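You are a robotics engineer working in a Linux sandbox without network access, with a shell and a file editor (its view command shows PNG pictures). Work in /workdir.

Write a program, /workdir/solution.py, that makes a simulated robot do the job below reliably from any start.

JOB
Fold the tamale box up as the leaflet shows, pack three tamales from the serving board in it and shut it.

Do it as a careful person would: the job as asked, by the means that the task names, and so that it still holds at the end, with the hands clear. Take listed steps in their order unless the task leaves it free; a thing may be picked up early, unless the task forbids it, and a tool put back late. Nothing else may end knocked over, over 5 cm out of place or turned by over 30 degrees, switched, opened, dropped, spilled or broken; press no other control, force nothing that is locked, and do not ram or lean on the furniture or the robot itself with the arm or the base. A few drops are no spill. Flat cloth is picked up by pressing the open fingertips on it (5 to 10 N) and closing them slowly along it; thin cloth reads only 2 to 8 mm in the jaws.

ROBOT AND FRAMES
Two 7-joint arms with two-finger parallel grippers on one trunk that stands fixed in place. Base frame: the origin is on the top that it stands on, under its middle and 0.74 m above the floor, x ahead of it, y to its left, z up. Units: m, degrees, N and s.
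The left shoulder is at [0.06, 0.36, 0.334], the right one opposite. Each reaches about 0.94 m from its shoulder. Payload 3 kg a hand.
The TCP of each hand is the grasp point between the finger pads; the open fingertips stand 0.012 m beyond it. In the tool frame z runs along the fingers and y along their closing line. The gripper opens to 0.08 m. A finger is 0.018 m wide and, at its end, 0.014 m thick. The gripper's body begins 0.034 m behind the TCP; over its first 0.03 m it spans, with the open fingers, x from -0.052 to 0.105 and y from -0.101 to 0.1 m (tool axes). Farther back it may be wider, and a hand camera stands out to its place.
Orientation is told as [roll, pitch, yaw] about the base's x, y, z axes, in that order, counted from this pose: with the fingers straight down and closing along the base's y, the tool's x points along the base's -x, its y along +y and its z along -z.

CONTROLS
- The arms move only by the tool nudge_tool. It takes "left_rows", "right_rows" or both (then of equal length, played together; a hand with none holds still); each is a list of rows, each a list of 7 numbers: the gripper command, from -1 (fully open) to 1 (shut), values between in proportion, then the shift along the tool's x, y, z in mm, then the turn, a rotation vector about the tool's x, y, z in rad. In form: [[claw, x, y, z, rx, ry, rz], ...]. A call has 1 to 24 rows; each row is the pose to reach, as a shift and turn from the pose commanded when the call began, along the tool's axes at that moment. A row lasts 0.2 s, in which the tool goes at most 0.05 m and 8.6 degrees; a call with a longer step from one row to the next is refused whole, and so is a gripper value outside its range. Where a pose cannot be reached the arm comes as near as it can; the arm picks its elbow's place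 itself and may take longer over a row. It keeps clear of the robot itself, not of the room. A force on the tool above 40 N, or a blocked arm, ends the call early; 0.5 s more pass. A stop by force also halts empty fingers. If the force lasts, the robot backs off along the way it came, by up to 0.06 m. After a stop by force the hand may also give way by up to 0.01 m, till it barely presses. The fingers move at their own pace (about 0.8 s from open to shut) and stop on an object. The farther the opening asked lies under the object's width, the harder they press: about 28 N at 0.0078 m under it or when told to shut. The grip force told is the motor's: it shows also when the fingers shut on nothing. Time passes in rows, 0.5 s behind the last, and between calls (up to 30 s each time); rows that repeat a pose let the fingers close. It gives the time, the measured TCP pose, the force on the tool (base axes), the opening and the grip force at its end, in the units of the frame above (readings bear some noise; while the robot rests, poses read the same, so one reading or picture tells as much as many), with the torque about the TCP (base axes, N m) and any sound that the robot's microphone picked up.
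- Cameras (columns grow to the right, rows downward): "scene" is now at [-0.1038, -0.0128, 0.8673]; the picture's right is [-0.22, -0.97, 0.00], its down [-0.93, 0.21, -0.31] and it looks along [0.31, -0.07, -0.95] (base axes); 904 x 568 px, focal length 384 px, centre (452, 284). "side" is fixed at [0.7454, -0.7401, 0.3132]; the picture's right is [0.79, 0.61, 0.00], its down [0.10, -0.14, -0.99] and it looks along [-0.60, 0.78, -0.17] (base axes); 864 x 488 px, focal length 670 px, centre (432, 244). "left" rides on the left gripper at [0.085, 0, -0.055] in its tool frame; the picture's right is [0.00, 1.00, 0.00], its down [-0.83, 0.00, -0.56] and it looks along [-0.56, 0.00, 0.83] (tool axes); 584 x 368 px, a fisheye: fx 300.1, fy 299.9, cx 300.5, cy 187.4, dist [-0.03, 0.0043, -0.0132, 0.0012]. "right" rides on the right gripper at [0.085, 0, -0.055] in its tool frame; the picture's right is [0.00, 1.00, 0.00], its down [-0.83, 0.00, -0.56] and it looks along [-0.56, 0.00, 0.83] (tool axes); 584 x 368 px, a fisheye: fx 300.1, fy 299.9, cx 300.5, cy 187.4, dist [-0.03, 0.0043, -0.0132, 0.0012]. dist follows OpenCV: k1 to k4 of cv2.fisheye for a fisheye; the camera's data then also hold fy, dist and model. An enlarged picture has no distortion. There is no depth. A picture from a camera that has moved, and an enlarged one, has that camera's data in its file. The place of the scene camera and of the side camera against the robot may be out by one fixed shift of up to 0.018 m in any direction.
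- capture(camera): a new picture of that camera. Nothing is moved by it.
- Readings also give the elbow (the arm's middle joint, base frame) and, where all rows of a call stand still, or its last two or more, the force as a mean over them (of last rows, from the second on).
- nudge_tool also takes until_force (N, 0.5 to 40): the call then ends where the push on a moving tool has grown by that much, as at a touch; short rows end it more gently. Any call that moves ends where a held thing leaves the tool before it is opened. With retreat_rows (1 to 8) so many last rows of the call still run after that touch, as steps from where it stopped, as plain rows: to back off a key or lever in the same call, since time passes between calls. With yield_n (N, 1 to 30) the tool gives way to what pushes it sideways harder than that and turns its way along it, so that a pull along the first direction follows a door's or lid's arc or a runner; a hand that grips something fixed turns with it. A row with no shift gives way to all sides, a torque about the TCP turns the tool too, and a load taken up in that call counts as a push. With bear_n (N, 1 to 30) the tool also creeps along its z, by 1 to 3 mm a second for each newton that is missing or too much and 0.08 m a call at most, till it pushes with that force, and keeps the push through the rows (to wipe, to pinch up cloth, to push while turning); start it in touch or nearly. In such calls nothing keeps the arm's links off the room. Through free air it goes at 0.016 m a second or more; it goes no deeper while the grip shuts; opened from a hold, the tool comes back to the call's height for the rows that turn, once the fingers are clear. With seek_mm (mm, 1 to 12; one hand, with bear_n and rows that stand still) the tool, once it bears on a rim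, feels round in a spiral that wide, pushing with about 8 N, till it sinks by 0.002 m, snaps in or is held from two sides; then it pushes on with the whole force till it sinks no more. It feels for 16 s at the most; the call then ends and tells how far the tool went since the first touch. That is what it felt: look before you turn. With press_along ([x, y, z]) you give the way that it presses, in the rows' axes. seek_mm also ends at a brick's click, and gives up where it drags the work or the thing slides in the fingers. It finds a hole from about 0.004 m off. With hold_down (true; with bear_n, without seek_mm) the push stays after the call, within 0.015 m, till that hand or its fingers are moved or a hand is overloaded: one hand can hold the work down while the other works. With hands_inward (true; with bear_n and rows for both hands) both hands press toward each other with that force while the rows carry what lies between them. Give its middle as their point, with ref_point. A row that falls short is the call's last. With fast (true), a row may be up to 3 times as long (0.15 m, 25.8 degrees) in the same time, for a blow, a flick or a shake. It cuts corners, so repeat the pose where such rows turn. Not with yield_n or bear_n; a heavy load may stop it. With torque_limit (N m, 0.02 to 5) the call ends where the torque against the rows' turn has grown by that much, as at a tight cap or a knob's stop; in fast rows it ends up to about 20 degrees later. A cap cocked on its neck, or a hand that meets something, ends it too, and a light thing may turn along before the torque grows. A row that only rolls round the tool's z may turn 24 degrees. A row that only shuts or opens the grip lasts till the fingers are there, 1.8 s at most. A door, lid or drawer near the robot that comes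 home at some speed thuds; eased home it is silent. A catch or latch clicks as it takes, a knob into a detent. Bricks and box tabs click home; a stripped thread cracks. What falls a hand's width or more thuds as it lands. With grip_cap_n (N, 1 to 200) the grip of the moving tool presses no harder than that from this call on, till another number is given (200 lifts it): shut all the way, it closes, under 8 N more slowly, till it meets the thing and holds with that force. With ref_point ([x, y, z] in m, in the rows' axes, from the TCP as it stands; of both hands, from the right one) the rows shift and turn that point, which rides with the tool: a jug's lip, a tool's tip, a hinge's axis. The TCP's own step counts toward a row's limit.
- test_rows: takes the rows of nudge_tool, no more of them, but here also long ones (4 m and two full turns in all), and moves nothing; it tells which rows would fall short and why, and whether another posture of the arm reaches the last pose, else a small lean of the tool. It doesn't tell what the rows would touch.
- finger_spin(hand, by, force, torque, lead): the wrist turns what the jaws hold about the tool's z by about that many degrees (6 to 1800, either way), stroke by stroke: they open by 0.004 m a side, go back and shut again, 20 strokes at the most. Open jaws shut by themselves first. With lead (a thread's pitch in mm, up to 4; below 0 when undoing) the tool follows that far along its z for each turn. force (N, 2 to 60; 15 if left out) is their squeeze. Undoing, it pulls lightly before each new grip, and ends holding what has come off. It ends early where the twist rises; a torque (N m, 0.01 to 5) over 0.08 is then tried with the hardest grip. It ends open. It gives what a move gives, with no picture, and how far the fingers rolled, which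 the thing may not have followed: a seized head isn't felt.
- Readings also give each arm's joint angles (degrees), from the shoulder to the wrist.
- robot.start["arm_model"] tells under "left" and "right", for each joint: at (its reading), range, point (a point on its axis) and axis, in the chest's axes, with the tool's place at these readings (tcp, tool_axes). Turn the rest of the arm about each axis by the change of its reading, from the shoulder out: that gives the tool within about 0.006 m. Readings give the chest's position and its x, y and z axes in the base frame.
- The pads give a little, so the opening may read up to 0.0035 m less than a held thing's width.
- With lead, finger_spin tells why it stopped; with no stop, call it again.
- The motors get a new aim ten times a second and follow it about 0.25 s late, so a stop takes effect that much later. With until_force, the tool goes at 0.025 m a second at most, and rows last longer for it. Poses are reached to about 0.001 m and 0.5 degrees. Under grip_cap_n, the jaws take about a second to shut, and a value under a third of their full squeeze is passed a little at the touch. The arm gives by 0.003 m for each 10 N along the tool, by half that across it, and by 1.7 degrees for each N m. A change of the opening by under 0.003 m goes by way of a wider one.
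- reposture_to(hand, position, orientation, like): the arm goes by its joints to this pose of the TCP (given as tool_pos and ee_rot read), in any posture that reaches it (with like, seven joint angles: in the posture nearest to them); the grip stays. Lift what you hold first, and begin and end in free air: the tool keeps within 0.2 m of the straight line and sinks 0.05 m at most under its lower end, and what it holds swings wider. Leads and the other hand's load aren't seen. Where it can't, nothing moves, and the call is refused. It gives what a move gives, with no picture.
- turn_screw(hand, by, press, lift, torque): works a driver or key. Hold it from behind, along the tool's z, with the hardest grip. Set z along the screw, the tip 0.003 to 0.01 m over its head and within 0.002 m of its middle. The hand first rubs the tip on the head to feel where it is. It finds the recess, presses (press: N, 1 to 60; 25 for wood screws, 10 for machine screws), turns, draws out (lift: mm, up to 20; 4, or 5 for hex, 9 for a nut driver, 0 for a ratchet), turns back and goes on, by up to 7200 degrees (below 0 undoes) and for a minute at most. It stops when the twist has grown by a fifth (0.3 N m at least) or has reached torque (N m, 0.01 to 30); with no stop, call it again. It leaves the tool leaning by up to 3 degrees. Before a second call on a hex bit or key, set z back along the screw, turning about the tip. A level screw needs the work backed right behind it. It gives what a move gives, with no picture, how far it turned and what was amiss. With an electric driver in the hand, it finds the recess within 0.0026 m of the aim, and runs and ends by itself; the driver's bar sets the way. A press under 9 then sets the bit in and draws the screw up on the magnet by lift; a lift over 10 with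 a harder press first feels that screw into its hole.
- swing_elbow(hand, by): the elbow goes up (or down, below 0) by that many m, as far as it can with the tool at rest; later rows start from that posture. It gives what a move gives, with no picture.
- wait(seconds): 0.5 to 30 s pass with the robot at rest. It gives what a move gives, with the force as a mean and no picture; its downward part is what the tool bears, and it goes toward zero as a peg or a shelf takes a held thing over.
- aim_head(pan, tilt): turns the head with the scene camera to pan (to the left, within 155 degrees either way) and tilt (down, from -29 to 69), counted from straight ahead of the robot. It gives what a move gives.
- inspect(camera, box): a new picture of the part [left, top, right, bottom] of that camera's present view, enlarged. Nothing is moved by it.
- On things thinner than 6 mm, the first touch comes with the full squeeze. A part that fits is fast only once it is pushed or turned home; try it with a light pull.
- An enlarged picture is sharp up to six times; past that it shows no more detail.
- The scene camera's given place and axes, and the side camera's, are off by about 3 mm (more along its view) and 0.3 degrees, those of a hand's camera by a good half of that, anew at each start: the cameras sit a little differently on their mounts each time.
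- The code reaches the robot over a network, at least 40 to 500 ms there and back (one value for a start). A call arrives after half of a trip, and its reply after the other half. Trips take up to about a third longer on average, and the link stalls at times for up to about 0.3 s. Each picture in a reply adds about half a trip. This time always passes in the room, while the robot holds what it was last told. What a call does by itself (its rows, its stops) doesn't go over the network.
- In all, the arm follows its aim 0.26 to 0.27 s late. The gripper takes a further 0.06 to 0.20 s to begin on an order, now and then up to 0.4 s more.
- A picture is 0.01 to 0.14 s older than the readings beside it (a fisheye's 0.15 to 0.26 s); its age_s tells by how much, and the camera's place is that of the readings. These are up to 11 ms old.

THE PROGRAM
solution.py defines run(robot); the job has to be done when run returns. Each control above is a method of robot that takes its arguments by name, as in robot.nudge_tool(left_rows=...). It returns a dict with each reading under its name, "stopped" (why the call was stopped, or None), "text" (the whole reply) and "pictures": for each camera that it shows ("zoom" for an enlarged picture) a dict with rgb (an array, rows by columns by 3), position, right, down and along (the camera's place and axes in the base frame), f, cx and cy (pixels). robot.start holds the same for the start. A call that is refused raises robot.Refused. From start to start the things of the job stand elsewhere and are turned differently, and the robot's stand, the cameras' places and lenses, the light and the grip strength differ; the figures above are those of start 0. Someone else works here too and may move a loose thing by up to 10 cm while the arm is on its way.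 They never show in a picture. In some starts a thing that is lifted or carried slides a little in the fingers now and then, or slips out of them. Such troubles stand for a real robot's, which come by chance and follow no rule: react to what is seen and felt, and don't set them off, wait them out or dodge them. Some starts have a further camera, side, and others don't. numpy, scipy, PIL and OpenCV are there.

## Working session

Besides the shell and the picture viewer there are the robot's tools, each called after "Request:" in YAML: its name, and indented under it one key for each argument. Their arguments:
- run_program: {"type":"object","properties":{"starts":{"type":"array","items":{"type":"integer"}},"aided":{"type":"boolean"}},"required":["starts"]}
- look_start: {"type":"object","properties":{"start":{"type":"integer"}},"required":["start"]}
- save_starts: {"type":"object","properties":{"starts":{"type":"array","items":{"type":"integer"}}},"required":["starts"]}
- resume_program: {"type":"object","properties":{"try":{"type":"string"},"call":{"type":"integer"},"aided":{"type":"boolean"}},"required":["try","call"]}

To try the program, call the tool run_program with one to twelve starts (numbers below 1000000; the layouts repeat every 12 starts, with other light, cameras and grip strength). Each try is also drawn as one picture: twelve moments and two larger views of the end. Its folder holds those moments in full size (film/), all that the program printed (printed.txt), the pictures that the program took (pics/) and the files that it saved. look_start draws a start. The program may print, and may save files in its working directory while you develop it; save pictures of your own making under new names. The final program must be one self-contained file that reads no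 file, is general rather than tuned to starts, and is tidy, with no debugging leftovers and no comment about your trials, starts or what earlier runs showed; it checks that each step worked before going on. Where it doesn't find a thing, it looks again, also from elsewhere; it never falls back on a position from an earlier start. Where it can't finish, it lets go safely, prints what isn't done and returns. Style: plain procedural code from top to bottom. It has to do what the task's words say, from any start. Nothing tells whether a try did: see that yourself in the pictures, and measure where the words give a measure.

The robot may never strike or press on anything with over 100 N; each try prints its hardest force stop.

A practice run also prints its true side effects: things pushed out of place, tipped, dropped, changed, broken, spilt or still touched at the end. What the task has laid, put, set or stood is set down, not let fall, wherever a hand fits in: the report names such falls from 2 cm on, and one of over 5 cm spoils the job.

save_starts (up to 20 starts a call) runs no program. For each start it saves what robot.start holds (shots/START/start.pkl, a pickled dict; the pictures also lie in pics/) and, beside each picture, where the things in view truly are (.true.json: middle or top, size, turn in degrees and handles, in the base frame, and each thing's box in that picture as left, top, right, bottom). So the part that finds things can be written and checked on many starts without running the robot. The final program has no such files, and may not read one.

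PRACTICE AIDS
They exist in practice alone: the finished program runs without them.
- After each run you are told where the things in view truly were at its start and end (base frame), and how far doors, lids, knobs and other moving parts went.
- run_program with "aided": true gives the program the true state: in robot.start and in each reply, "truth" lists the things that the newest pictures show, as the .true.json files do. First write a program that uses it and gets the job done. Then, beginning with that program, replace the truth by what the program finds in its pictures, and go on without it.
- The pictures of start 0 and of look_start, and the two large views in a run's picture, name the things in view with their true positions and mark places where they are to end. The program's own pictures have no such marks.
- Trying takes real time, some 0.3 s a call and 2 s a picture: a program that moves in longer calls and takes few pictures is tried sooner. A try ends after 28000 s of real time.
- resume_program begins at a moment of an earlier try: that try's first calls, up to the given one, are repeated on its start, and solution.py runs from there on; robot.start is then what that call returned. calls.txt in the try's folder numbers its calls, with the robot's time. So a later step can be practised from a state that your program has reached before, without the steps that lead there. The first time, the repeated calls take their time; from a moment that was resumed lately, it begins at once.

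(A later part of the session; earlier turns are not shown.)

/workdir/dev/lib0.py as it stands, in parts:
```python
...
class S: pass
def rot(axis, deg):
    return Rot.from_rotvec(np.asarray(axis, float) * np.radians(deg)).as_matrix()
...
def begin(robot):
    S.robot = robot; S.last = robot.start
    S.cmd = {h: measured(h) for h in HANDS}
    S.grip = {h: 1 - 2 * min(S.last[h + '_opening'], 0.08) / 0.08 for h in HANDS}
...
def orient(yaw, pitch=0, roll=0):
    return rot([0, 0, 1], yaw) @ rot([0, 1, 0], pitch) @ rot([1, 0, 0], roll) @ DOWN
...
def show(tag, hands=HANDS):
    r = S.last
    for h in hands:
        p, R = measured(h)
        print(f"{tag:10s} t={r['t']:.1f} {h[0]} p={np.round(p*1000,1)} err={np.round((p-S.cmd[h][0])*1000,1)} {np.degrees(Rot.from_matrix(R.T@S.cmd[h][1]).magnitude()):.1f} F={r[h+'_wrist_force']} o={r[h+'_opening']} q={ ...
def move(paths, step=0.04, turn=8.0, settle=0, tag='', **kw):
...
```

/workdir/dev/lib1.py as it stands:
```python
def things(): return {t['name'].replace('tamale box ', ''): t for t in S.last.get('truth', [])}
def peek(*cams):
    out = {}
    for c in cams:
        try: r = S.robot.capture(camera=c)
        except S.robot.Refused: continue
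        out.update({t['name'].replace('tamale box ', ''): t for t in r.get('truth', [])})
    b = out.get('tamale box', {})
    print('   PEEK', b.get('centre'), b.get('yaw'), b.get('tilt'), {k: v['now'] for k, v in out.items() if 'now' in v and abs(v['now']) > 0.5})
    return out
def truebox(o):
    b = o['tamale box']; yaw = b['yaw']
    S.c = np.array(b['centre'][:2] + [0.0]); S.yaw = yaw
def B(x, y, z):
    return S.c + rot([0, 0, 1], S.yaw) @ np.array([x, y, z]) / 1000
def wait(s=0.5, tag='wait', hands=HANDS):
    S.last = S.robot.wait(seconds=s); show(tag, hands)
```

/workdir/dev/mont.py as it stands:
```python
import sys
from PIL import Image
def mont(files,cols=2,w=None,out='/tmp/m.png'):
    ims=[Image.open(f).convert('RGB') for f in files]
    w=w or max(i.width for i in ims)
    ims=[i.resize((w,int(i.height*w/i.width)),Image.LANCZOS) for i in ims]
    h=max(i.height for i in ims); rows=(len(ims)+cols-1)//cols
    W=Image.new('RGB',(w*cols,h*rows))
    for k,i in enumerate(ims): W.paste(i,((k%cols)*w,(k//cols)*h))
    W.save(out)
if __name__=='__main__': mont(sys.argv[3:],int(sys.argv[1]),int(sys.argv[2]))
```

Request:
run_program:
  starts: [0]
  aided: true

```text
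start 0: the program ran to its end; ended at 92 s after 40 calls; force stops 1, the hardest at 40 N; side effects: tamale box is still touched; picture: runs/007_start0/film.png
truly, at the start (base frame, m): tamale box middle [0.153, 0.098, 0.002], turned -8.0 degrees; tamale middle [0.072, -0.195, 0.022], turned 5.0 degrees; tamale box inside top [0.153, 0.1, 0.003], turned -8.0 degrees; tamale middle [0.154, -0.195, 0.022], turned 0.0 degrees; tamale middle [0.236, -0.195, 0.022], turned -5.0 degrees; tamale box right side middle [0.265, 0.083, 0.002], turned to -0.0 degrees (shut 90.0, open 0.0); tamale box right back ear middle [0.278, 0.182, 0.002], turned to 0.0 degrees (shut 90.0, open 0.0)
truly, at the end (base frame, m): tamale box middle [0.155, 0.101, 0.002], turned -7.0 degrees; tamale middle [0.072, -0.195, 0.022], turned 5.0 degrees; tamale box inside top [0.156, 0.102, 0.003], turned -7.0 degrees; tamale middle [0.154, -0.195, 0.022], turned 0.0 degrees; tamale middle [0.236, -0.195, 0.022], turned -5.0 degrees; tamale box left side middle [0.043, 0.115, 0.002], turned to 0.1 degrees (shut 90.0, open 0.0); tamale box right side middle [0.268, 0.086, 0.002], turned to 0.0 degrees (shut 90.0, open 0.0); tamale box back wall middle [0.169, 0.201, 0.002], turned to 0.1 degrees (shut 90.0, open 0.0); tamale box front wall middle [0.142, 0.001, 0.002], turned to 0.0 degrees (shut 90.0, open 0.0); tamale box left back ear middle [0.056, 0.215, 0.002], turned to 0.1 degrees (shut 90.0, open 0.0); tamale box left front ear middle [0.03, 0.016, 0.002], turned to 0.0 degrees (shut 90.0, open 0.0); tamale box right front ear middle [0.254, -0.013, 0.002], turned to 0.0 degrees (shut 90.0, open 0.0); tamale box right back ear middle [0.28, 0.185, 0.002], turned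 to 0.0 degrees (shut 90.0, open 0.0); tamale box wall top middle [0.138, -0.029, 0.002], turned to -0.0 degrees (shut 90.0, open 0.0); tamale box inner wall middle [0.135, -0.058, 0.002], turned to -0.0 degrees (shut 90.0, open 0.0); tamale box lid middle [0.181, 0.295, 0.002], turned to -0.1 degrees (shut 90.0, open 0.0)
truly, parts that move: tamale box right side turns from 90 (shut) to 0 (open) degrees: -0 at the start, -0 to 13.3 on the way, 0 at the end; tamale box right back ear turns from 90 (shut) to 0 (open) degrees: 0 at the start, 0 to 0 on the way, 0 at the end; tamale box right lid wing turns from 90 (shut) to 0 (open) degrees: 0 at the start, 0 to 0 on the way, 0 at the end; tamale box lid turns from 90 (shut) to 0 (open) degrees: 0 at the start, -0.1 to 0 on the way, -0.1 at the end; tamale box back wall turns from 90 (shut) to 0 (open) degrees: -0 at the start, -0 to 0.1 on the way, 0.1 at the end; tamale box lid flap turns from 90 (shut) to 0 (open) degrees: 0 at the start, 0 to 0 on the way, 0 at the end; tamale box right front ear turns from 90 (shut) to 0 (open) degrees: -0 at the start, -0 to -0 on the way, 0 at the end; tamale box front wall turns from 90 (shut) to 0 (open) degrees: -0 at the start, -0 to -0 on the way, 0 at the end
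0.0, -0.1, 0.3] o=0.0 q=[35, 21, 5, 155, -32, 3, -113] 
x148.25    t=34.6 l p=[304.3  80.1  12.7] err=[ 1.2 -0.8  0. ] 0.3 F=[0.8, 1.2, 0.0] o=0.0 q=[35, 21, 5, 155, -32, 3, -113] 
x147.5     t=36.4 l p=[303.3  81.4  12.8] err=[0.9 0.4 0.1] 0.3 F=[-0.5, -0.9, 0.3] o=0.0 q=[36, 21, 5, 156, -32, 3, -113] 
x146.75    t=38.3 l p=[302.9  81.6  12.8] err=[1.2 0.5 0.1] 0.3 F=[2.0, 0.7, 0.0] o=0.0 q=[36, 21, 4, 156, -32, 3, -113] 
x146.0     t=40.2 l p=[302.9  81.4  12.9] err=[2.  0.2 0.2] 0.4 F=[3.6, 1.8, -0.6] o=0.0 q=[36, 21, 4, 156, -32, 3, -113] 
x145.25    t=42.0 l p=[302.8  81.5  12.9] err=[2.6 0.2 0.2] 0.4 F=[5.9, 2.3, 0.0] o=0.0 q=[36, 21, 4, 156, -32, 3, -112] 
x144.5     t=43.9 l p=[302.8  81.4  12.9] err=[3.4 0.  0.2] 0.4 F=[6.3, 1.8, -0.9] o=0.0 q=[36, 21, 4, 156, -32, 3, -112] 
x143.75    t=45.8 l p=[302.6  81.4  13.1] err=[ 3.9 -0.1  0.4] 0.5 F=[7.7, 0.0, 0.1] o=0.0 q=[37, 21, 4, 156, -32, 3, -112] 
arc5       t=49.1 l p=[302.3  81.3  17.2] err=[ 3.8 -0.2  0.1] 0.2 F=[7.8, 1.3, 0.0] o=0.0 q=[35, 20, 5, 156, -32, 3, -113] 
   PEEK [0.155, 0.1, 0.002] -8.0 0 {'right side': 4.8}
arc10      t=53.0 l p=[301.5  81.   22.1] err=[ 3.6 -0.6  0.7] 0.2 F=[6.0, -1.3, -0.4] o=0.0 q=[34, 19, 7, 157, -31, 4, -114] 
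   PEEK [0.155, 0.1, 0.002] -8.0 0 {'right side': 9.4}
arc15      t=56.7 l p=[300.3  80.3  26.8] err=[ 3.4 -1.4  1.2] 0.3 F=[9.6, -0.1, 0.4] o=0.0 q=[33, 18, 8, 157, -31, 5, -114] 
   PEEK [0.155, 0.1, 0.002] -8.0 0 {'right side': 13.2}
arc20      t=60.4 l p=[295.4  81.9  30.1] err=[-0.1  0.   0.3] 0.2 F=[-0.1, -0.3, 0.2] o=0.0 q=[29, 17, 12, 158, -33, 6, -112] 
   PEEK [0.155, 0.1, 0.002] -8.0 0 {}
arc30      t=64.3 l p=[291.7  81.2  38.2] err=[ 0.1 -1.1  0.5] 0.2 F=[0.0, -0.2, 0.1] o=0.0 q=[23, 15, 17, 158, -36, 7, -110] 
   PEEK [0.155, 0.1, 0.002] -8.0 0 {}
arc45      t=68.5 l p=[283.6  83.2  48.3] err=[ 0.3 -0.2  0.2] 0.2 F=[0.5, 0.4, -0.8] o=0.0 q=[15, 13, 26, 160, -37, 9, -108] 
   PEEK [0.155, 0.1, 0.002] -7.0 0 {}
arc60      t=72.7 l p=[273.4  84.4  56.1] err=[ 1.  -0.3  0.1] 0.2 F=[-0.7, -0.3, -0.7] o=0.0 q=[0, 14, 41, 160, -46, 12, -101] 
   PEEK [0.155, 0.1, 0.002] -7.0 0 {}
arc90      t=77.2 l p=[245.9  87.4  63.3] err=[-0.2 -0.5  0.6] 0.2 F=[0.1, 0.1, -0.7] o=0.0 q=[-26, 22, 65, 161, -66, 21, -85] 
   PEEK [0.155, 0.1, 0.002] -7.0 0 {}
off        t=80.5 l p=[325.4  77.7  59.1] err=[ 0.7 -0.6 -0.9] 0.2 F=[-0.3, 0.2, -0.3] o=0.0 q=[-25, 29, 59, 151, -64, 27, -95] 
   PEEK [0.155, 0.1, 0.002] -7.0 0 {}
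   PEEK [0.155, 0.101, 0.002] -7.0 0 {}
```

```bash
cd /workdir; head -14 runs/007*/printed.txt | cut -c1-330; ls runs/007*/pics | grep png | tr '\n' ' '; cd runs/007*/pics; python3 ../../../dev/mont.py 2 800 $(ls *side.png | sed -n '4p;9p')
```

```text
           t=6.2 l p=[450.6 250.3 249.5] err=[ 0.6  0.3 -0.5] 0.2 F=[0.5, 0.3, -0.8] o=0.0 q=[36, -19, -21, 151, -9, 47, -157] 
go         t=11.6 r p=[162.7  98.   22.7] err=[-0.2  1.4  0.7] 0.1 F=[0.9, 0.4, -0.3] o=0.0802 q=[51, 28, 19, 139, -32, 17, 109] 
touch      t=13.7 r p=[162.7  96.8  15.4] err=[-0.2  0.2 10.4] 0.1 F=[0.2, -0.9, 0.7] o=0.0801 q=[59, 27, 13, 139, -25, 14, 103] stopped in row 6 (right hand): the force
bear       t=15.2 r p=[162.8  97.2  15.2] err=[ 0.1  0.4 -0.2] 0.1 F=[-0.7, -4.9, 11.8] o=0.0801 q=[59, 28, 13, 139, -25, 14, 103] 
drag       t=16.8 r p=[166.4  97.7  15.2] err=[-28.6   7.7   0. ] 6.9 F=[0.0, -0.7, 1.3] o=0.0802 q=[59, 28, 13, 139, -25, 14, 102] stopped in row 4 (right hand): the force on the tool passed its limit at 40 N (the readings are from after the stop); the commanded pose is now the measured one
up         t=17.9 r p=[195.   88.8  40.2] err=[ 0.  -1.2  0.2] 0.2 F=[0.0, -0.5, -0.3] o=0.0802 q=[51, 24, 17, 140, -24, 17, 90] 
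   PEEK [0.156, 0.099, 0.002] -7.0 0 {}
go         t=20.6 r p=[107.6 104.5  21. ] err=[ 1.2 -0.6  1. ] 0.1 F=[-0.5, -0.1, -0.7] o=0.0802 q=[69, 26, 11, 140, -20, 14, 106] 
touch      t=22.4 r p=[106.2 105.8  15.4] err=[-0.2  0.7 10.4] 0.2 F=[-0.6, -0.1, 0.9] o=0.0801 q=[70, 27, 10, 139, -20, 13, 106] stopped in row 5 (right hand): the force
bear       t=23.9 r p=[106.3 106.2  15. ] err=[ 0.1  0.4 -0.4] 0.1 F=[-1.1, -10.0, 27.3] o=0.08 q=[70, 27, 10, 139, -20, 13, 106] 
go         t=28.0 l p=[312.3  79.6  20.7] err=[ 2.5 -0.5  0.7] 0.3 F=[0.0, 0.0, -0.2] o=0.0 q=[36, 19, 5, 156, -23, 4, -121] 
           t=30.4 l p=[310.5  80.1  12.8] err=[ 0.7 -0.   0.1] 0.3 F=[0.1, 0.1, -0.2] o=0.0 q=[38, 21, 4, 155, -24, 3, -120] 
x149.0     t=32.7 l p=[304.3  80.1  12.7] err=[ 0.4 -0.7  0. ] 0.3 F=[0.0, -0.1, 0.3] o=0.0 q=[35, 21, 5, 155, -32, 3, -113] 
x148.25    t=34.6 l p=[304.3  80.1  12.7] err=[ 1.2 -0.8  0. ] 0.3 F=[0.8, 1.2, 0.0] o=0.0 q=[35, 21, 5, 155, -32, 3, -113] 
000_left.png 000_right.png 000_scene.png 000_side.png 010_right.png 030_side.png 032_side.png 035_side.png 037_side.png 040_side.png 042_side.png 045_side.png 047_side.png 050_side.png 053_side.png 
```

View /tmp/m.png

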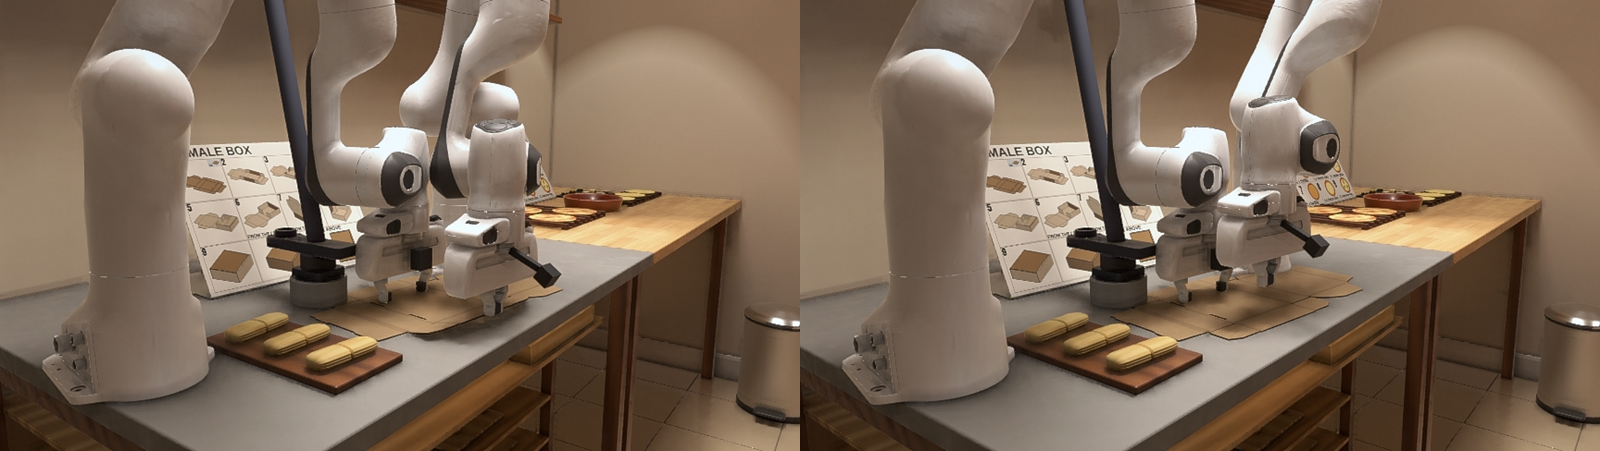

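```bash
cd /workdir; sed -n 10,16p runs/007*/calls.txt
cat > dev/e6.py <<'E'
def run(robot):
    begin(robot); S.c=np.array([0.1555,0.0995,0]); S.yaw=-7.4
    R=orient(-180+S.yaw); Y=0; z=12.0
    move({'left':[(B(150,Y,z),R)]},settle=4,step=0.002)
    x=144
    move({'left':[(B(x,Y,z),R)]},tag=f'x{x}',settle=3,step=0.002)
    def arc(a): return (B(x+2*np.sin(np.radians(a))-52*(1-np.cos(np.radians(a))),Y,z+49*np.sin(np.radians(a))),R)
    move({'left':[arc(a) for a in np.linspace(0,45,10)[1:]]},tag=f'arc',settle=3)
    peek('side')
    move({'left':[(B(155,Y,35),R)]},tag='off',step=0.004,settle=2)
    peek('side')
    robot.wait(seconds=10)
    peek('side')
    R=orient(-180+S.yaw,-30)
    def face(a): return (B(86.5+42*np.cos(np.radians(a))+11*np.sin(np.radians(a))+5,Y,42*np.sin(np.radians(a))+6),R)
    move({'left':[(B(165,Y,17),R)]},step=0.004)
    for a in (30,60,90):
        move({'left':[face(a-15),face(a)]},step=0.004,settle=8,tag=f'face{a}'); peek('side')
    move({'left':[(B(155,Y,45),R)]},tag='off',step=0.004,settle=2)
    peek('side')
    robot.wait(seconds=20)
    peek('side')
    for a in (90,110,130):
        move({'left':[face(a-15),face(a)]},step=0.004,settle=8,tag=f'face{a}'); peek('side')
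    move({'left':[(B(140,Y,55),R)]},tag='off',step=0.004,settle=2)
    peek('side')
    robot.wait(seconds=20)
    peek('side')
E
cat dev/lib0.py dev/lib1.py dev/e6.py > solution.py
```

```text
10 23.9 s nudge_tool
11 28.0 s nudge_tool
12 30.4 s nudge_tool
13 32.7 s nudge_tool
14 34.6 s nudge_tool
15 36.4 s nudge_tool
16 38.3 s nudge_tool
```

Request:
resume_program:
  try: "007_start0"
  call: 14
  aided: true

```text
start 0: the program ran to its end; ended at 140 s after 29 calls; force stops 1, the hardest at 40 N; side effects: tamale box is still touched; picture: runs/008_start0/film.png
truly, at the start (base frame, m): tamale box middle [0.153, 0.098, 0.002], turned -8.0 degrees; tamale middle [0.072, -0.195, 0.022], turned 5.0 degrees; tamale box inside top [0.153, 0.1, 0.003], turned -8.0 degrees; tamale middle [0.154, -0.195, 0.022], turned 0.0 degrees; tamale middle [0.236, -0.195, 0.022], turned -5.0 degrees; tamale box right side middle [0.265, 0.083, 0.002], turned to -0.0 degrees (shut 90.0, open 0.0); tamale box right back ear middle [0.278, 0.182, 0.002], turned to 0.0 degrees (shut 90.0, open 0.0)
truly, at the end (base frame, m): tamale box middle [0.165, 0.1, 0.002], turned -7.0 degrees; tamale middle [0.072, -0.195, 0.022], turned 5.0 degrees; tamale box inside top [0.165, 0.102, 0.003], turned -7.0 degrees; tamale middle [0.154, -0.195, 0.022], turned 0.0 degrees; tamale middle [0.236, -0.195, 0.022], turned -5.0 degrees; tamale box right side middle [0.277, 0.087, 0.002], turned to 0.0 degrees (shut 90.0, open 0.0); tamale box left side middle [0.053, 0.113, 0.002], turned to 0.1 degrees (shut 90.0, open 0.0); tamale box front wall middle [0.153, 0.0, 0.002], turned to 0.0 degrees (shut 90.0, open 0.0); tamale box right front ear middle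 [0.266, -0.012, 0.002], turned to 0.1 degrees (shut 90.0, open 0.0); tamale box back wall middle [0.177, 0.2, 0.002], turned to 0.1 degrees (shut 90.0, open 0.0); tamale box right back ear middle [0.289, 0.187, 0.002], turned to 0.2 degrees (shut 90.0, open 0.0); tamale box left front ear middle [0.041, 0.014, 0.002], turned to 0.0 degrees (shut 90.0, open 0.0); tamale box left back ear middle [0.064, 0.213, 0.002], turned to 0.1 degrees (shut 90.0, open 0.0); tamale box wall top middle [0.15, -0.029, 0.002], turned to -0.0 degrees (shut 90.0, open 0.0); tamale box inner wall middle [0.147, -0.059, 0.002], turned to -0.0 degrees (shut 90.0, open 0.0); tamale box lid middle [0.188, 0.295, 0.002], turned to -0.0 degrees (shut 90.0, open 0.0)
truly, parts that move: tamale box right side turns from 90 (shut) to 0 (open) degrees: -0 at the start, -0.1 to 0.1 on the way, 0 at the end; tamale box right back ear turns from 90 (shut) to 0 (open) degrees: 0 at the start, 0 to 0.3 on the way, 0.2 at the end; tamale box right lid wing turns from 90 (shut) to 0 (open) degrees: 0 at the start, 0 to 0 on the way, 0 at the end; tamale box lid turns from 90 (shut) to 0 (open) degrees: 0 at the start, -0.1 to 0 on the way, -0 at the end; tamale box back wall turns from 90 (shut) to 0 (open) degrees: -0 at the start, -0 to 0.1 on the way, 0.1 at the end; tamale box lid flap turns from 90 (shut) to 0 (open) degrees: 0 at the start, 0 to 0 on the way, 0 at the end; tamale box right front ear turns from 90 (shut) to 0 (open) degrees: -0 at the start, -0 to 0.1 on the way, 0.1 at the end; tamale box front wall turns from 90 (shut) to 0 (open) degrees: -0 at the start, -0 to -0 on the way, 0 at the end
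           t=36.6 l p=[305.6  80.   15.2] err=[ 1.3 -0.2  3.2] 0.4 F=[8.2, -0.9, 12.2] o=0.0 q=[32, 21, 7, 155, -37, 4, -110] 
x144       t=38.6 l p=[300.5  80.5  15. ] err=[ 2.2 -0.5  3. ] 0.6 F=[9.9, -1.9, 13.7] o=0.0 q=[34, 20, 6, 156, -38, 3, -108] 
arc        t=42.3 l p=[282.4  84.1  44. ] err=[-2.2  1.4 -2.6] 0.2 F=[0.4, -0.7, -0.2] o=0.0 q=[13, 15, 27, 159, -43, 9, -104] 
   PEEK [0.165, 0.098, 0.002] -7.0 0 {}
off        t=45.5 l p=[306.4  80.6  32.9] err=[-2.8  1.1 -2.1] 0.2 F=[-0.2, 0.2, 0.0] o=0.0 q=[14, 19, 23, 155, -46, 10, -104] 
   PEEK [0.165, 0.098, 0.002] -7.0 0 {}
   PEEK [0.165, 0.099, 0.002] -7.0 0 {}
           t=59.5 l p=[316.5  78.9  15.2] err=[-2.6  0.7 -1.8] 0.5 F=[0.4, -1.0, -0.3] o=0.0 q=[-10, 37, 45, 139, -18, 42, -136] 
face30     t=64.2 l p=[284.3  83.9  24.3] err=[-3.5  1.6 -2.7] 0.4 F=[0.4, -0.7, -0.6] o=0.0 q=[-12, 34, 48, 145, -17, 39, -134] 
   PEEK [0.164, 0.099, 0.002] -7.0 0 {}
face60     t=68.5 l p=[274.   84.8  40.2] err=[-2.5  1.  -2.2] 0.4 F=[0.4, -0.5, -0.1] o=0.0 q=[-15, 31, 52, 147, -14, 40, -135] 
   PEEK [0.165, 0.099, 0.002] -7.0 0 {}
face90     t=72.7 l p=[254.7  87.5  45.8] err=[-2.4  1.2 -2.2] 0.4 F=[-1.0, 0.0, -0.1] o=0.0 q=[-17, 30, 55, 150, -13, 38, -134] 
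   PEEK [0.165, 0.1, 0.002] -7.0 0 {}
off        t=77.3 l p=[306.5  80.4  42.7] err=[-2.7  0.9 -2.3] 0.4 F=[-0.6, 0.6, 0.2] o=0.0 q=[-15, 33, 51, 142, -15, 44, -136] 
   PEEK [0.165, 0.1, 0.002] -7.0 0 {}
   PEEK [0.165, 0.1, 0.002] -7.0 0 {}
face90     t=104.5 l p=[254.2  87.7  45.7] err=[-2.9  1.4 -2.3] 0.3 F=[-0.5, -0.9, 0.3] o=0.0 q=[-16, 29, 55, 150, -12, 38, -135] 
   PEEK [0.165, 0.1, 0.002] -7.0 0 {}
face110    t=108.2 l p=[239.6  88.6  43.6] err=[-2.6  0.4 -1.9] 0.4 F=[0.2, -0.9, 0.3] o=0.0 q=[-16, 29, 55, 152, -12, 36, -134] 
   PEEK [0.165, 0.1, 0.002] -7.0 0 {}
face130    t=112.4 l p=[225.1  90.8  35.8] err=[-2.7  0.7 -2.4] 0.4 F=[0.0, 0.3, 0.1] o=0.0 q=[-14, 30, 54, 154, -13, 34, -132] 
   PEEK [0.165, 0.1, 0.002] -7.0 0 {}
off        t=117.8 l p=[291.9  82.7  53.4] err=[-2.4  1.2 -1.6] 0.4 F=[-0.4, -0.2, 0.3] o=0.0 q=[-17, 30, 54, 145, -13, 43, -136] 
   PEEK [0.165, 0.1, 0.002] -7.0 0 {}
   PEEK [0.165, 0.1, 0.002] -7.0 0 {}
```

```bash
cd /workdir; ls runs/008*/film runs/008*/pics | tr '\n' ' '; head -20 runs/008*/calls.txt | tail -8
cat > dev/e6.py <<'E'
def run(robot):
    begin(robot); S.c=np.array([0.1555,0.0995,0]); S.yaw=-7.4
    show('start'); peek('left')
    wait(1); peek('left')
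    R=orient(-180+S.yaw); Y=0; z=12.0
    move({'left':[(B(150,Y,z),R)]},settle=4,step=0.002); show('',['right']); peek('left'); print(S.last['text'])
E
cat dev/lib0.py dev/lib1.py dev/e6.py > solution.py
```

```text
runs/008_start0/film: 00_0s.png 01_6s.png 02_17s.png 03_23s.png 04_28s.png 05_42s.png 06_57s.png 07_73s.png 08_99s.png 09_105s.png 10_139s.png 11_140s.png  runs/008_start0/pics: 026_side.json 026_side.png 028_side.json 028_side.png 031_side.json 031_side.png 035_side.json 035_side.png 037_side.json 037_side.png 040_side.json 040_side.png 042_side.json 042_side.png 045_side.json 045_side.png 048_side.json 048_side.png 050_side.json 050_side.png 053_side.json 053_side.png 055_side.json 055_side.png 058_side.json 058_side.png 13 32.4 s nudge_tool
14 34.3 s nudge_tool
15 36.6 s nudge_tool
16 38.6 s nudge_tool
17 42.3 s nudge_tool
18 42.6 s capture
19 45.5 s nudge_tool
20 45.9 s capture
```

Request:
resume_program:
  try: "007_start0"
  call: 14
  aided: true

```text
start 0: the program ran to its end; ended at 40 s after 5 calls; force stops 0; side effects: tamale box is still touched; tamale box right side is still touched; picture: runs/009_start0/film.png
truly, at the start (base frame, m): tamale box middle [0.153, 0.098, 0.002], turned -8.0 degrees; tamale middle [0.072, -0.195, 0.022], turned 5.0 degrees; tamale box inside top [0.153, 0.1, 0.003], turned -8.0 degrees; tamale middle [0.154, -0.195, 0.022], turned 0.0 degrees; tamale middle [0.236, -0.195, 0.022], turned -5.0 degrees; tamale box right side middle [0.265, 0.083, 0.002], turned to -0.0 degrees (shut 90.0, open 0.0); tamale box right back ear middle [0.278, 0.182, 0.002], turned to 0.0 degrees (shut 90.0, open 0.0)
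truly, at the end (base frame, m): tamale box middle [0.165, 0.098, 0.002], turned -7.0 degrees; tamale middle [0.072, -0.195, 0.022], turned 5.0 degrees; tamale box inside top [0.166, 0.1, 0.003], turned -7.0 degrees; tamale middle [0.154, -0.195, 0.022], turned 0.0 degrees; tamale middle [0.236, -0.195, 0.022], turned -5.0 degrees; tamale box right side middle [0.278, 0.085, 0.001], turned to -0.1 degrees (shut 90.0, open 0.0); tamale box left side middle [0.053, 0.111, 0.002], turned to 0.1 degrees (shut 90.0, open 0.0); tamale box right front ear middle [0.266, -0.014, 0.002], turned to 0.1 degrees (shut 90.0, open 0.0); tamale box right back ear middle [0.289, 0.184, 0.002], turned to 0.1 degrees (shut 90.0, open 0.0); tamale box front wall middle [0.154, -0.002, 0.002], turned to 0.0 degrees (shut 90.0, open 0.0); tamale box back wall middle [0.177, 0.198, 0.002], turned to 0.1 degrees (shut 90.0, open 0.0); tamale box left front ear middle [0.042, 0.012, 0.002], turned to 0.0 degrees (shut 90.0, open 0.0); tamale box left back ear middle [0.065, 0.21, 0.002], turned to 0.1 degrees (shut 90.0, open 0.0); tamale box wall top middle [0.15, -0.032, 0.002], turned to -0.0 degrees (shut 90.0, open 0.0); tamale box inner wall middle [0.147, -0.061, 0.002], turned to -0.0 degrees (shut 90.0, open 0.0); tamale box right lid wing middle [0.29, 0.284, 0.002], turned to 0.0 degrees (shut 90.0, open 0.0)
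truly, parts that move: tamale box right side turns from 90 (shut) to 0 (open) degrees: -0 at the start, -0.1 to -0 on the way, -0.1 at the end; tamale box right back ear turns from 90 (shut) to 0 (open) degrees: 0 at the start, 0 to 0.1 on the way, 0.1 at the end; tamale box left side turns from 90 (shut) to 0 (open) degrees: 0.1 at the start, 0.1 to 0.1 on the way, 0.1 at the end; tamale box right front ear turns from 90 (shut) to 0 (open) degrees: 0.1 at the start, 0.1 to 0.1 on the way, 0.1 at the end; tamale box front wall turns from 90 (shut) to 0 (open) degrees: 0 at the start, 0 to 0 on the way, 0 at the end; tamale box back wall turns from 90 (shut) to 0 (open) degrees: 0.1 at the start, 0.1 to 0.1 on the way, 0.1 at the end; tamale box left front ear turns from 90 (shut) to 0 (open) degrees: 0 at the start, 0 to 0 on the way, 0 at the end; tamale box left back ear turns from 90 (shut) to 0 (open) degrees: 0.1 at the start, 0.1 to 0.1 on the way, 0.1 at the end
start      t=34.3 l p=[306.8  79.7  15.2] err=[0. 0. 0.] 0.0 F=[5.8, -0.2, 6.2] o=0.0 q=[32, 21, 7, 155, -37, 4, -110] 
start      t=34.3 r p=[118.5  99.1  15.1] err=[0. 0. 0.] 0.0 F=[-1.4, -8.2, 26.3] o=0.0802 q=[69, 27, 9, 141, -20, 13, 101] 
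   PEEK [0.165, 0.098, 0.002] -7.0 0 {}
wait       t=36.8 l p=[306.8  79.8  15.2] err=[0.  0.1 0. ] 0.0 F=[4.5, 0.3, 7.1] o=0.0 q=[32, 21, 7, 155, -37, 4, -110] 
wait       t=36.8 r p=[118.5  99.2  15.1] err=[0.  0.1 0. ] 0.1 F=[-1.4, -7.4, 26.6] o=0.0802 q=[69, 27, 9, 141, -20, 13, 101] 
   PEEK [0.165, 0.098, 0.002] -7.0 0 {}
           t=39.6 l p=[305.4  79.9  15.2] err=[ 1.1 -0.3  3.2] 0.4 F=[8.9, -1.5, 10.9] o=0.0 q=[32, 21, 7, 155, -37, 4, -110] 
           t=39.6 r p=[118.5  99.3  15.1] err=[0.  0.2 0. ] 0.1 F=[-1.7, -6.6, 26.3] o=0.0802 q=[69, 27, 9, 141, -20, 13, 101] 
   PEEK [0.165, 0.098, 0.002] -7.0 0 {}
t: 39.6
left_tool_pos: [0.3054, 0.0799, 0.0152]
left_ee_rot: [0.3, 0.2, 172.8]
left_wrist_force: [8.9, -1.5, 10.9]
left_mean force: [9.03, -1.42, 11.74]
left_ft_torque: [-0.03, -0.03, -0.01]
left_opening: 0.0
left_grasp_force: 21.8
left_joint angles: [32.9, 21.1, 7.3, 155.4, -37.6, 4.1, -110.1]
left_elbow: [0.2144, 0.2501, 0.5959]
right_tool_pos: [0.1185, 0.0993, 0.0151]
right_ee_rot: [0.0, -0.1, -4.1]
right_wrist_force: [-1.7, -6.6, 26.3]
right_mean force: [-1.67, -7.43, 26.33]
right_still pressing with: 28
right_ft_torque: [-0.24, 0.06, -0.04]
right_opening: 0.0802
right_grasp_force: 0.1
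right_joint angles: [69.3, 27.0, 9.8, 141.0, -20.1, 13.1, 101.7]
right_elbow: [0.1248, -0.1528, 0.5758]
left joints allow a turn about the tool's z of: [120.0, -10.0]
chest position: [0.0, -0.0001, 0.334]
chest axes: [[1.0, 0.0, 0.0002], [0.0, 1.0, 0.0001], [-0.0002, -0.0001, 1.0]]
head pan, tilt: [-12.9, 71.7]
stops so far: 1, the hardest at 40 N
```

```bash
cd /workdir; sed -i "s/F={r\[h+'_wrist_force'\]}/F={[round(f,1) for f in r.get(h+'_mean force',r[h+'_wrist_force'])]}/" dev/lib0.py
cat > dev/e7.py <<'E'
def run(robot):
    begin(robot); truebox(things())
    m=1 if abs(S.yaw)<90 else -1
    F='right' if m>0 else 'left'
    y0=S.yaw+90 if m>0 else S.yaw+90
    y0=(y0+180)%360-180
    move({F:[(np.array([0.3,-0.15*m,0.35]),orient(y0/2),-1),(B(0,0,120),orient(y0),-1),(B(0,0,22),orient(y0))]},tag='go',settle=3)
    move({F:[(B(0,0,12),orient(y0))]},tag='press',step=0.003,settle=4)
    p=B(0,0,12)
    d=np.array([0.006 if S.c[0]<0.2 else -0.004,-0.006*m,0])
    for i in range(5):
        move({F:[(p+d*(i+1),orient(y0))]},tag='drag',step=0.003,settle=3); print(S.last[F+'_ft_torque'])
    peek(F)
E
cat dev/lib0.py dev/lib1.py dev/e7.py > solution.py
```

```text
(no output)
```

Request:
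run_program:
  starts: [0,3,9]
  aided: true

```text
start 0: the program ran to its end; ended at 21 s after 9 calls; force stops 0; side effects: tamale box is still touched; picture: runs/010_start0/film.png
truly, at the start (base frame, m): tamale box middle [0.153, 0.098, 0.002], turned -8.0 degrees; tamale middle [0.072, -0.195, 0.022], turned 5.0 degrees; tamale box inside top [0.153, 0.1, 0.003], turned -8.0 degrees; tamale middle [0.154, -0.195, 0.022], turned 0.0 degrees; tamale middle [0.236, -0.195, 0.022], turned -5.0 degrees; tamale box right side middle [0.265, 0.083, 0.002], turned to -0.0 degrees (shut 90.0, open 0.0); tamale box right back ear middle [0.278, 0.182, 0.002], turned to 0.0 degrees (shut 90.0, open 0.0)
truly, at the end (base frame, m): tamale box middle [0.169, 0.082, 0.002], turned -7.0 degrees; tamale middle [0.072, -0.195, 0.022], turned 5.0 degrees; tamale box inside top [0.169, 0.083, 0.003], turned -7.0 degrees; tamale middle [0.154, -0.195, 0.022], turned 0.0 degrees; tamale middle [0.236, -0.195, 0.022], turned -5.0 degrees; tamale box front wall middle [0.157, -0.018, 0.002], turned to 0.0 degrees (shut 90.0, open 0.0); tamale box right side middle [0.282, 0.069, 0.002], turned to 0.1 degrees (shut 90.0, open 0.0); tamale box back wall middle [0.181, 0.182, 0.002], turned to 0.0 degrees (shut 90.0, open 0.0); tamale box wall top middle [0.154, -0.048, 0.002], turned to 0.0 degrees (shut 90.0, open 0.0); tamale box left side middle [0.057, 0.095, 0.002], turned to 0.0 degrees (shut 90.0, open 0.0); tamale box right front ear middle [0.27, -0.031, 0.002], turned to 0.0 degrees (shut 90.0, open 0.0); tamale box right back ear middle [0.293, 0.168, 0.002], turned to 0.1 degrees (shut 90.0, open 0.0); tamale box inner wall middle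 [0.151, -0.077, 0.002], turned to 0.0 degrees (shut 90.0, open 0.0); tamale box left front ear middle [0.045, -0.005, 0.002], turned to 0.0 degrees (shut 90.0, open 0.0); tamale box left back ear middle [0.068, 0.194, 0.002], turned to 0.1 degrees (shut 90.0, open 0.0); tamale box lid middle [0.192, 0.277, 0.002], turned to -0.0 degrees (shut 90.0, open 0.0)
truly, parts that move: tamale box right side turns from 90 (shut) to 0 (open) degrees: -0 at the start, -0 to 0.1 on the way, 0.1 at the end; tamale box right back ear turns from 90 (shut) to 0 (open) degrees: 0 at the start, 0 to 0.1 on the way, 0.1 at the end; tamale box front wall turns from 90 (shut) to 0 (open) degrees: -0 at the start, -0 to -0 on the way, 0 at the end; tamale box back wall turns from 90 (shut) to 0 (open) degrees: -0 at the start, -0 to -0 on the way, 0 at the end; tamale box left side turns from 90 (shut) to 0 (open) degrees: -0 at the start, -0 to -0 on the way, 0 at the end; tamale box wall top turns from 90 (shut) to 0 (open) degrees: -0 at the start, -0 to -0 on the way, 0 at the end; tamale box right front ear turns from 90 (shut) to 0 (open) degrees: -0 at the start, -0 to -0 on the way, 0 at the end; tamale box left front ear turns from 90 (shut) to 0 (open) degrees: -0 at the start, -0 to -0 on the way, 0 at the end
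go         t=7.0 r p=[154.2  97.3  23.2] err=[ 1.2 -0.7  1.2] 0.2 F=[-0.3, 0.3, 0.1] o=0.0802 q=[48, 28, 23, 139, -37, 18, 23] 
press      t=9.4 r p=[153.7  97.9  15.2] err=[ 0.7 -0.1  3.2] 0.0 F=[0.1, -2.9, 8.8] o=0.0802 q=[50, 29, 21, 138, -38, 17, 24] 
drag       t=11.5 r p=[158.6  93.1  15.4] err=[-0.4  1.1  3.4] 0.2 F=[-1.4, 2.1, 6.9] o=0.0801 q=[49, 29, 21, 139, -38, 16, 24] 
[0.0, -0.01, -0.04]
drag       t=13.6 r p=[164.4  87.2  15.3] err=[-0.6  1.2  3.3] 0.2 F=[-1.6, 2.8, 8.0] o=0.0802 q=[48, 29, 21, 140, -39, 16, 23] 
[0.0, 0.01, 0.01]
drag       t=15.8 r p=[170.4  82.2  15.3] err=[-0.6  2.2  3.3] 0.2 F=[-2.4, 1.5, 10.7] o=0.0797 q=[48, 28, 20, 140, -39, 15, 22] 
[-0.01, -0.01, -0.08]
drag       t=17.9 r p=[176.5  75.3  15.3] err=[-0.5  1.3  3.3] 0.1 F=[-1.7, 1.6, 8.4] o=0.0798 q=[47, 28, 20, 141, -39, 15, 22] 
[-0.01, -0.02, 0.02]
drag       t=20.0 r p=[182.8  69.8  15.1] err=[-0.2  1.8  3.1] 0.2 F=[-2.9, 2.0, 10.7] o=0.0798 q=[46, 27, 20, 142, -39, 14, 21] 
[-0.02, 0.05, -0.03]
   PEEK [0.169, 0.082, 0.002] -7.0 0 {}

start 3: the program ran to its end; ended at 17 s after 8 calls; force stops 0; side effects: tamale box is still touched; picture: runs/010_start3/film.png
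truly, at the start (base frame, m): tamale box middle [0.214, -0.113, 0.002], turned 176.0 degrees; tamale middle [0.146, 0.195, 0.022], turned -180.0 degrees; tamale box inside top [0.214, -0.115, 0.003], turned 176.0 degrees; tamale middle [0.064, 0.195, 0.022], turned 175.0 degrees; tamale middle [0.228, 0.195, 0.022], turned -175.0 degrees; box leaflet middle [0.483, -0.201, 0.133], turned -86.0 degrees; door lever middle [0.772, 0.612, 0.281], turned to -0.0 degrees (shut 0.0, open 40.0); tamale box left front ear middle [0.334, -0.021, 0.002], turned to -0.0 degrees (shut 90.0, open 0.0); tamale box left side middle [0.327, -0.121, 0.002], turned to -0.0 degrees (shut 90.0, open 0.0)
truly, at the end (base frame, m): tamale box middle [0.202, -0.092, 0.002], turned 177.0 degrees; tamale middle [0.146, 0.195, 0.022], turned -180.0 degrees; tamale box inside top [0.201, -0.093, 0.003], turned 177.0 degrees; tamale middle [0.064, 0.195, 0.022], turned 175.0 degrees; tamale middle [0.228, 0.195, 0.022], turned -175.0 degrees; tamale box front wall middle [0.207, 0.009, 0.002], turned to 0.0 degrees (shut 90.0, open 0.0); tamale box right side middle [0.089, -0.085, 0.002], turned to 0.1 degrees (shut 90.0, open 0.0); tamale box back wall middle [0.196, -0.192, 0.002], turned to 0.0 degrees (shut 90.0, open 0.0); tamale box left side middle [0.315, -0.098, 0.002], turned to 0.1 degrees (shut 90.0, open 0.0); tamale box wall top middle [0.209, 0.039, 0.002], turned to -0.0 degrees (shut 90.0, open 0.0); tamale box right front ear middle [0.094, 0.014, 0.002], turned to 0.0 degrees (shut 90.0, open 0.0); tamale box right back ear middle [0.083, -0.185, 0.002], turned to 0.0 degrees (shut 90.0, open 0.0); tamale box left front ear middle [0.32, 0.002, 0.002], turned to 0.0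 degrees (shut 90.0, open 0.0); tamale box inner wall middle [0.21, 0.068, 0.002], turned to -0.0 degrees (shut 90.0, open 0.0); tamale box left back ear middle [0.309, -0.198, 0.002], turned to 0.1 degrees (shut 90.0, open 0.0); tamale box lid middle [0.191, -0.288, 0.002], turned to -0.0 degrees (shut 90.0, open 0.0)
truly, parts that move: door lever turns from 0 (shut) to 40 (open) degrees: -0 at the start, -0 to -0 on the way, -0 at the end; tamale box left front ear turns from 90 (shut) to 0 (open) degrees: -0 at the start, -0 to -0 on the way, 0 at the end; tamale box left side turns from 90 (shut) to 0 (open) degrees: -0 at the start, -0 to 0.1 on the way, 0.1 at the end; tamale box back wall turns from 90 (shut) to 0 (open) degrees: -0 at the start, -0 to -0 on the way, 0 at the end; tamale box front wall turns from 90 (shut) to 0 (open) degrees: -0 at the start, -0 to -0 on the way, 0 at the end; tamale box right side turns from 90 (shut) to 0 (open) degrees: -0 at the start, -0 to 0.1 on the way, 0.1 at the end; tamale box wall top turns from 90 (shut) to 0 (open) degrees: -0 at the start, -0 to -0 on the way, -0 at the end; tamale box left back ear turns from 90 (shut) to 0 (open) degrees: 0 at the start, 0 to 0.1 on the way, 0.1 at the end
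go         t=5.9 l p=[ 215.4 -114.9   22.8] err=[ 1.4 -1.9  0.8] 0.3 F=[0.4, -0.2, -0.7] o=0.0801 q=[47, 30, 19, 133, -30, 19, 0] 
press      t=8.1 l p=[ 214.6 -115.3   15.1] err=[ 0.6 -2.3  3.1] 0.1 F=[0.8, 2.5, 10.2] o=0.08 q=[48, 31, 18, 133, -31, 19, 0] 
drag       t=9.8 l p=[ 211.1 -110.1   15.2] err=[ 1.1 -3.1  3.2] 0.4 F=[2.5, -2.6, 8.8] o=0.0798 q=[48, 31, 18, 134, -31, 18, 1] 
[0.03, 0.17, 0.0]
drag       t=11.6 l p=[ 206.1 -102.3   15.3] err=[ 0.1 -1.3  3.3] 0.3 F=[0.9, -2.0, 7.4] o=0.08 q=[49, 30, 18, 136, -32, 17, 2] 
[0.03, 0.14, 0.02]
drag       t=13.4 l p=[202.2 -97.   15.3] err=[ 0.2 -2.   3.3] 0.4 F=[1.5, -2.3, 6.8] o=0.0797 q=[49, 29, 18, 137, -32, 16, 2] 
[0.0, 0.16, -0.01]
drag       t=15.2 l p=[198.7 -91.5  15.3] err=[ 0.7 -2.5  3.3] 0.4 F=[0.2, -2.4, 7.6] o=0.0797 q=[49, 29, 17, 138, -32, 15, 3] 
[0.01, 0.09, 0.03]
drag       t=16.9 l p=[194.8 -84.5  15.2] err=[ 0.8 -1.5  3.2] 0.4 F=[1.1, -2.3, 7.6] o=0.0798 q=[49, 28, 17, 139, -33, 15, 3] 
[0.02, 0.06, 0.02]
   PEEK [0.202, -0.092, 0.002] 177.0 0 {}

start 9: the program ran to its end; ended at 18 s after 9 calls; force stops 0; side effects: tamale box is still touched; picture: runs/010_start9/film.png
truly, at the start (base frame, m): tamale box middle [0.168, -0.154, 0.002], turned 154.0 degrees; tamale middle [0.064, 0.195, 0.022], turned 175.0 degrees; tamale box inside top [0.167, -0.156, 0.003], turned 154.0 degrees; tamale middle [0.228, 0.195, 0.022], turned -175.0 degrees; tamale middle [0.146, 0.195, 0.022], turned -180.0 degrees; box leaflet middle [0.446, -0.17, 0.133], turned -90.0 degrees; door lever middle [0.772, 0.612, 0.281], turned to -0.0 degrees (shut 0.0, open 40.0); tamale box left front ear middle [0.313, -0.113, 0.002], turned to -0.0 degrees (shut 90.0, open 0.0)
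truly, at the end (base frame, m): tamale box middle [0.184, -0.138, 0.002], turned 154.0 degrees; tamale middle [0.064, 0.195, 0.022], turned 175.0 degrees; tamale box inside top [0.183, -0.139, 0.003], turned 154.0 degrees; tamale middle [0.228, 0.195, 0.022], turned -175.0 degrees; tamale middle [0.146, 0.195, 0.022], turned -180.0 degrees; tamale box front wall middle [0.229, -0.047, 0.002], turned to 0.0 degrees (shut 90.0, open 0.0); tamale box left side middle [0.285, -0.188, 0.002], turned to 0.0 degrees (shut 90.0, open 0.0); tamale box wall top middle [0.242, -0.021, 0.002], turned to -0.0 degrees (shut 90.0, open 0.0); tamale box back wall middle [0.139, -0.228, 0.002], turned to 0.0 degrees (shut 90.0, open 0.0); tamale box right side middle [0.082, -0.088, 0.002], turned to 0.0 degrees (shut 90.0, open 0.0); tamale box left front ear middle [0.33, -0.098, 0.002], turned to 0.2 degrees (shut 90.0, open 0.0); tamale box inner wall middle [0.255, 0.006, 0.002], turned to -0.0 degrees (shut 90.0, open 0.0); tamale box right front ear middle [0.127, 0.002, 0.002], turned to 0.0 degrees (shut 90.0, open 0.0); tamale box left back ear middle [0.241, -0.278, 0.002], turned to 0.1 degrees (shut 90.0, open 0.0); tamale box right back ear middle [0.038, -0.177, 0.002], turned to 0.1 degrees (shut 90.0, open 0.0); tamale box lid middle [0.097, -0.314, 0.002], turned to -0.0 degrees (shut 90.0, open 0.0)
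truly, parts that move: door lever turns from 0 (shut) to 40 (open) degrees: -0 at the start, -0 to -0 on the way, -0 at the end; tamale box left front ear turns from 90 (shut) to 0 (open) degrees: -0 at the start, -0 to 0.2 on the way, 0.2 at the end; tamale box back wall turns from 90 (shut) to 0 (open) degrees: -0 at the start, -0 to -0 on the way, 0 at the end; tamale box front wall turns from 90 (shut) to 0 (open) degrees: -0 at the start, -0 to -0 on the way, 0 at the end; tamale box left side turns from 90 (shut) to 0 (open) degrees: -0 at the start, -0 to -0 on the way, 0 at the end; tamale box right side turns from 90 (shut) to 0 (open) degrees: -0 at the start, -0 to -0 on the way, 0 at the end; tamale box wall top turns from 90 (shut) to 0 (open) degrees: -0 at the start, -0 to -0 on the way, -0 at the end; tamale box left back ear turns from 90 (shut) to 0 (open) degrees: 0 at the start, 0 to 0.1 on the way, 0.1 at the end
go         t=7.0 l p=[ 168.2 -156.8   21.2] err=[ 0.2 -2.8 -0.8] 0.2 F=[0.0, -0.1, -0.1] o=0.0801 q=[54, 33, 20, 128, -29, 22, -16] 
press      t=9.2 l p=[ 167.7 -155.1   15.1] err=[-0.3 -1.1  3.1] 0.1 F=[-1.7, 0.8, 8.3] o=0.0801 q=[54, 34, 19, 128, -30, 22, -16] 
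drag       t=11.0 l p=[ 173.6 -148.9   15.3] err=[-0.4 -0.9  3.3] 0.1 F=[-2.0, -1.1, 7.1] o=0.08 q=[53, 33, 19, 129, -30, 21, -16] 
[0.02, 0.06, 0.0]
drag       t=12.8 l p=[ 178.7 -143.6   15.3] err=[-1.3 -1.6  3.3] 0.2 F=[-1.8, -1.8, 6.9] o=0.0801 q=[53, 33, 19, 129, -30, 21, -17] 
[0.02, 0.07, 0.04]
drag       t=14.6 l p=[ 184.6 -137.1   15.5] err=[-1.4 -1.1  3.5] 0.2 F=[-2.0, -1.0, 6.0] o=0.08 q=[52, 33, 19, 130, -30, 20, -17] 
[0.01, 0.01, 0.0]
drag       t=16.4 l p=[ 189.9 -132.1   15.1] err=[-2.1 -2.1  3.1] 0.2 F=[-3.9, -2.3, 10.1] o=0.0801 q=[51, 32, 19, 131, -31, 19, -18] 
[0.02, 0.09, 0.01]
drag       t=18.2 l p=[ 197.1 -125.1   15.1] err=[-0.9 -1.1  3.1] 0.2 F=[-2.6, -1.6, 8.2] o=0.0796 q=[50, 32, 19, 132, -31, 19, -19] 
[-0.01, 0.04, -0.03]
   PEEK [0.184, -0.138, 0.002] 154.0 0 {}
```

```bash
cd /workdir; cat > dev/e8.py <<'E'
def run(robot):
    begin(robot); truebox(things()); S.yaw=-7.6
    move({'left':[(np.array([0.45,0.3,0.3]),orient(-60),-1)]})
    R=orient(90+S.yaw)
    move({'right':[(np.array([0.35,-0.1,0.25]),orient(45),-1),(B(10,-55,100),R,-1),(B(10,-55,22),R)]},tag='go',settle=3)
    move({'right':[(B(10,-55,14),R)]},step=0.003)
    move({'right':[S.cmd['right']]*4},tag='bear',bear_n=28,hold_down=True)
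    R=rot(B(0,1,0)*1000-B(0,0,0)*1000,3)@orient(-90+S.yaw); Y=66; z=14.9
    move({'left':[(B(130,Y+30,200),R),(B(105,Y,25),R)]},tag='go',settle=3)
    move({'left':[(B(105,Y,z),R)]},settle=4,step=0.002,tag='down')
    c=robot.capture(camera='side')['pictures']['side']; d=B(138,Y,15)-np.array(c['position']); u=c['cx']+c['f']*(d@c['right'])/(d@c['along']); v=c['cy']+c['f']*(d@c['down'])/(d@c['along'])
    robot.inspect(camera='side',box=[int(u-60),int(v-40),int(u+60),int(v+28)])['pictures']['zoom']['rgb']
    robot.inspect(camera='left',box=[380,230,540,340])['pictures']['zoom']['rgb']
    for x in np.arange(100,92,-1.0):
        r=move({'left':[(B(x,Y,z),R)]},tag=f'x{x}',settle=3)
        if r['left_mean force'][0]>6: break
    def arc(a): return (B(x-52*(1-np.cos(np.radians(a))),Y,z+50*np.sin(np.radians(a))),R)
    a0=0
    for a1 in (20,45):
        move({'left':[arc(a) for a in np.linspace(a0,a1,6)[1:]]},tag=f'arc{a1}',settle=3); a0=a1
        peek('side')
E
cat dev/lib0.py dev/lib1.py dev/e8.py > solution.py
```

```text
(no output)
```

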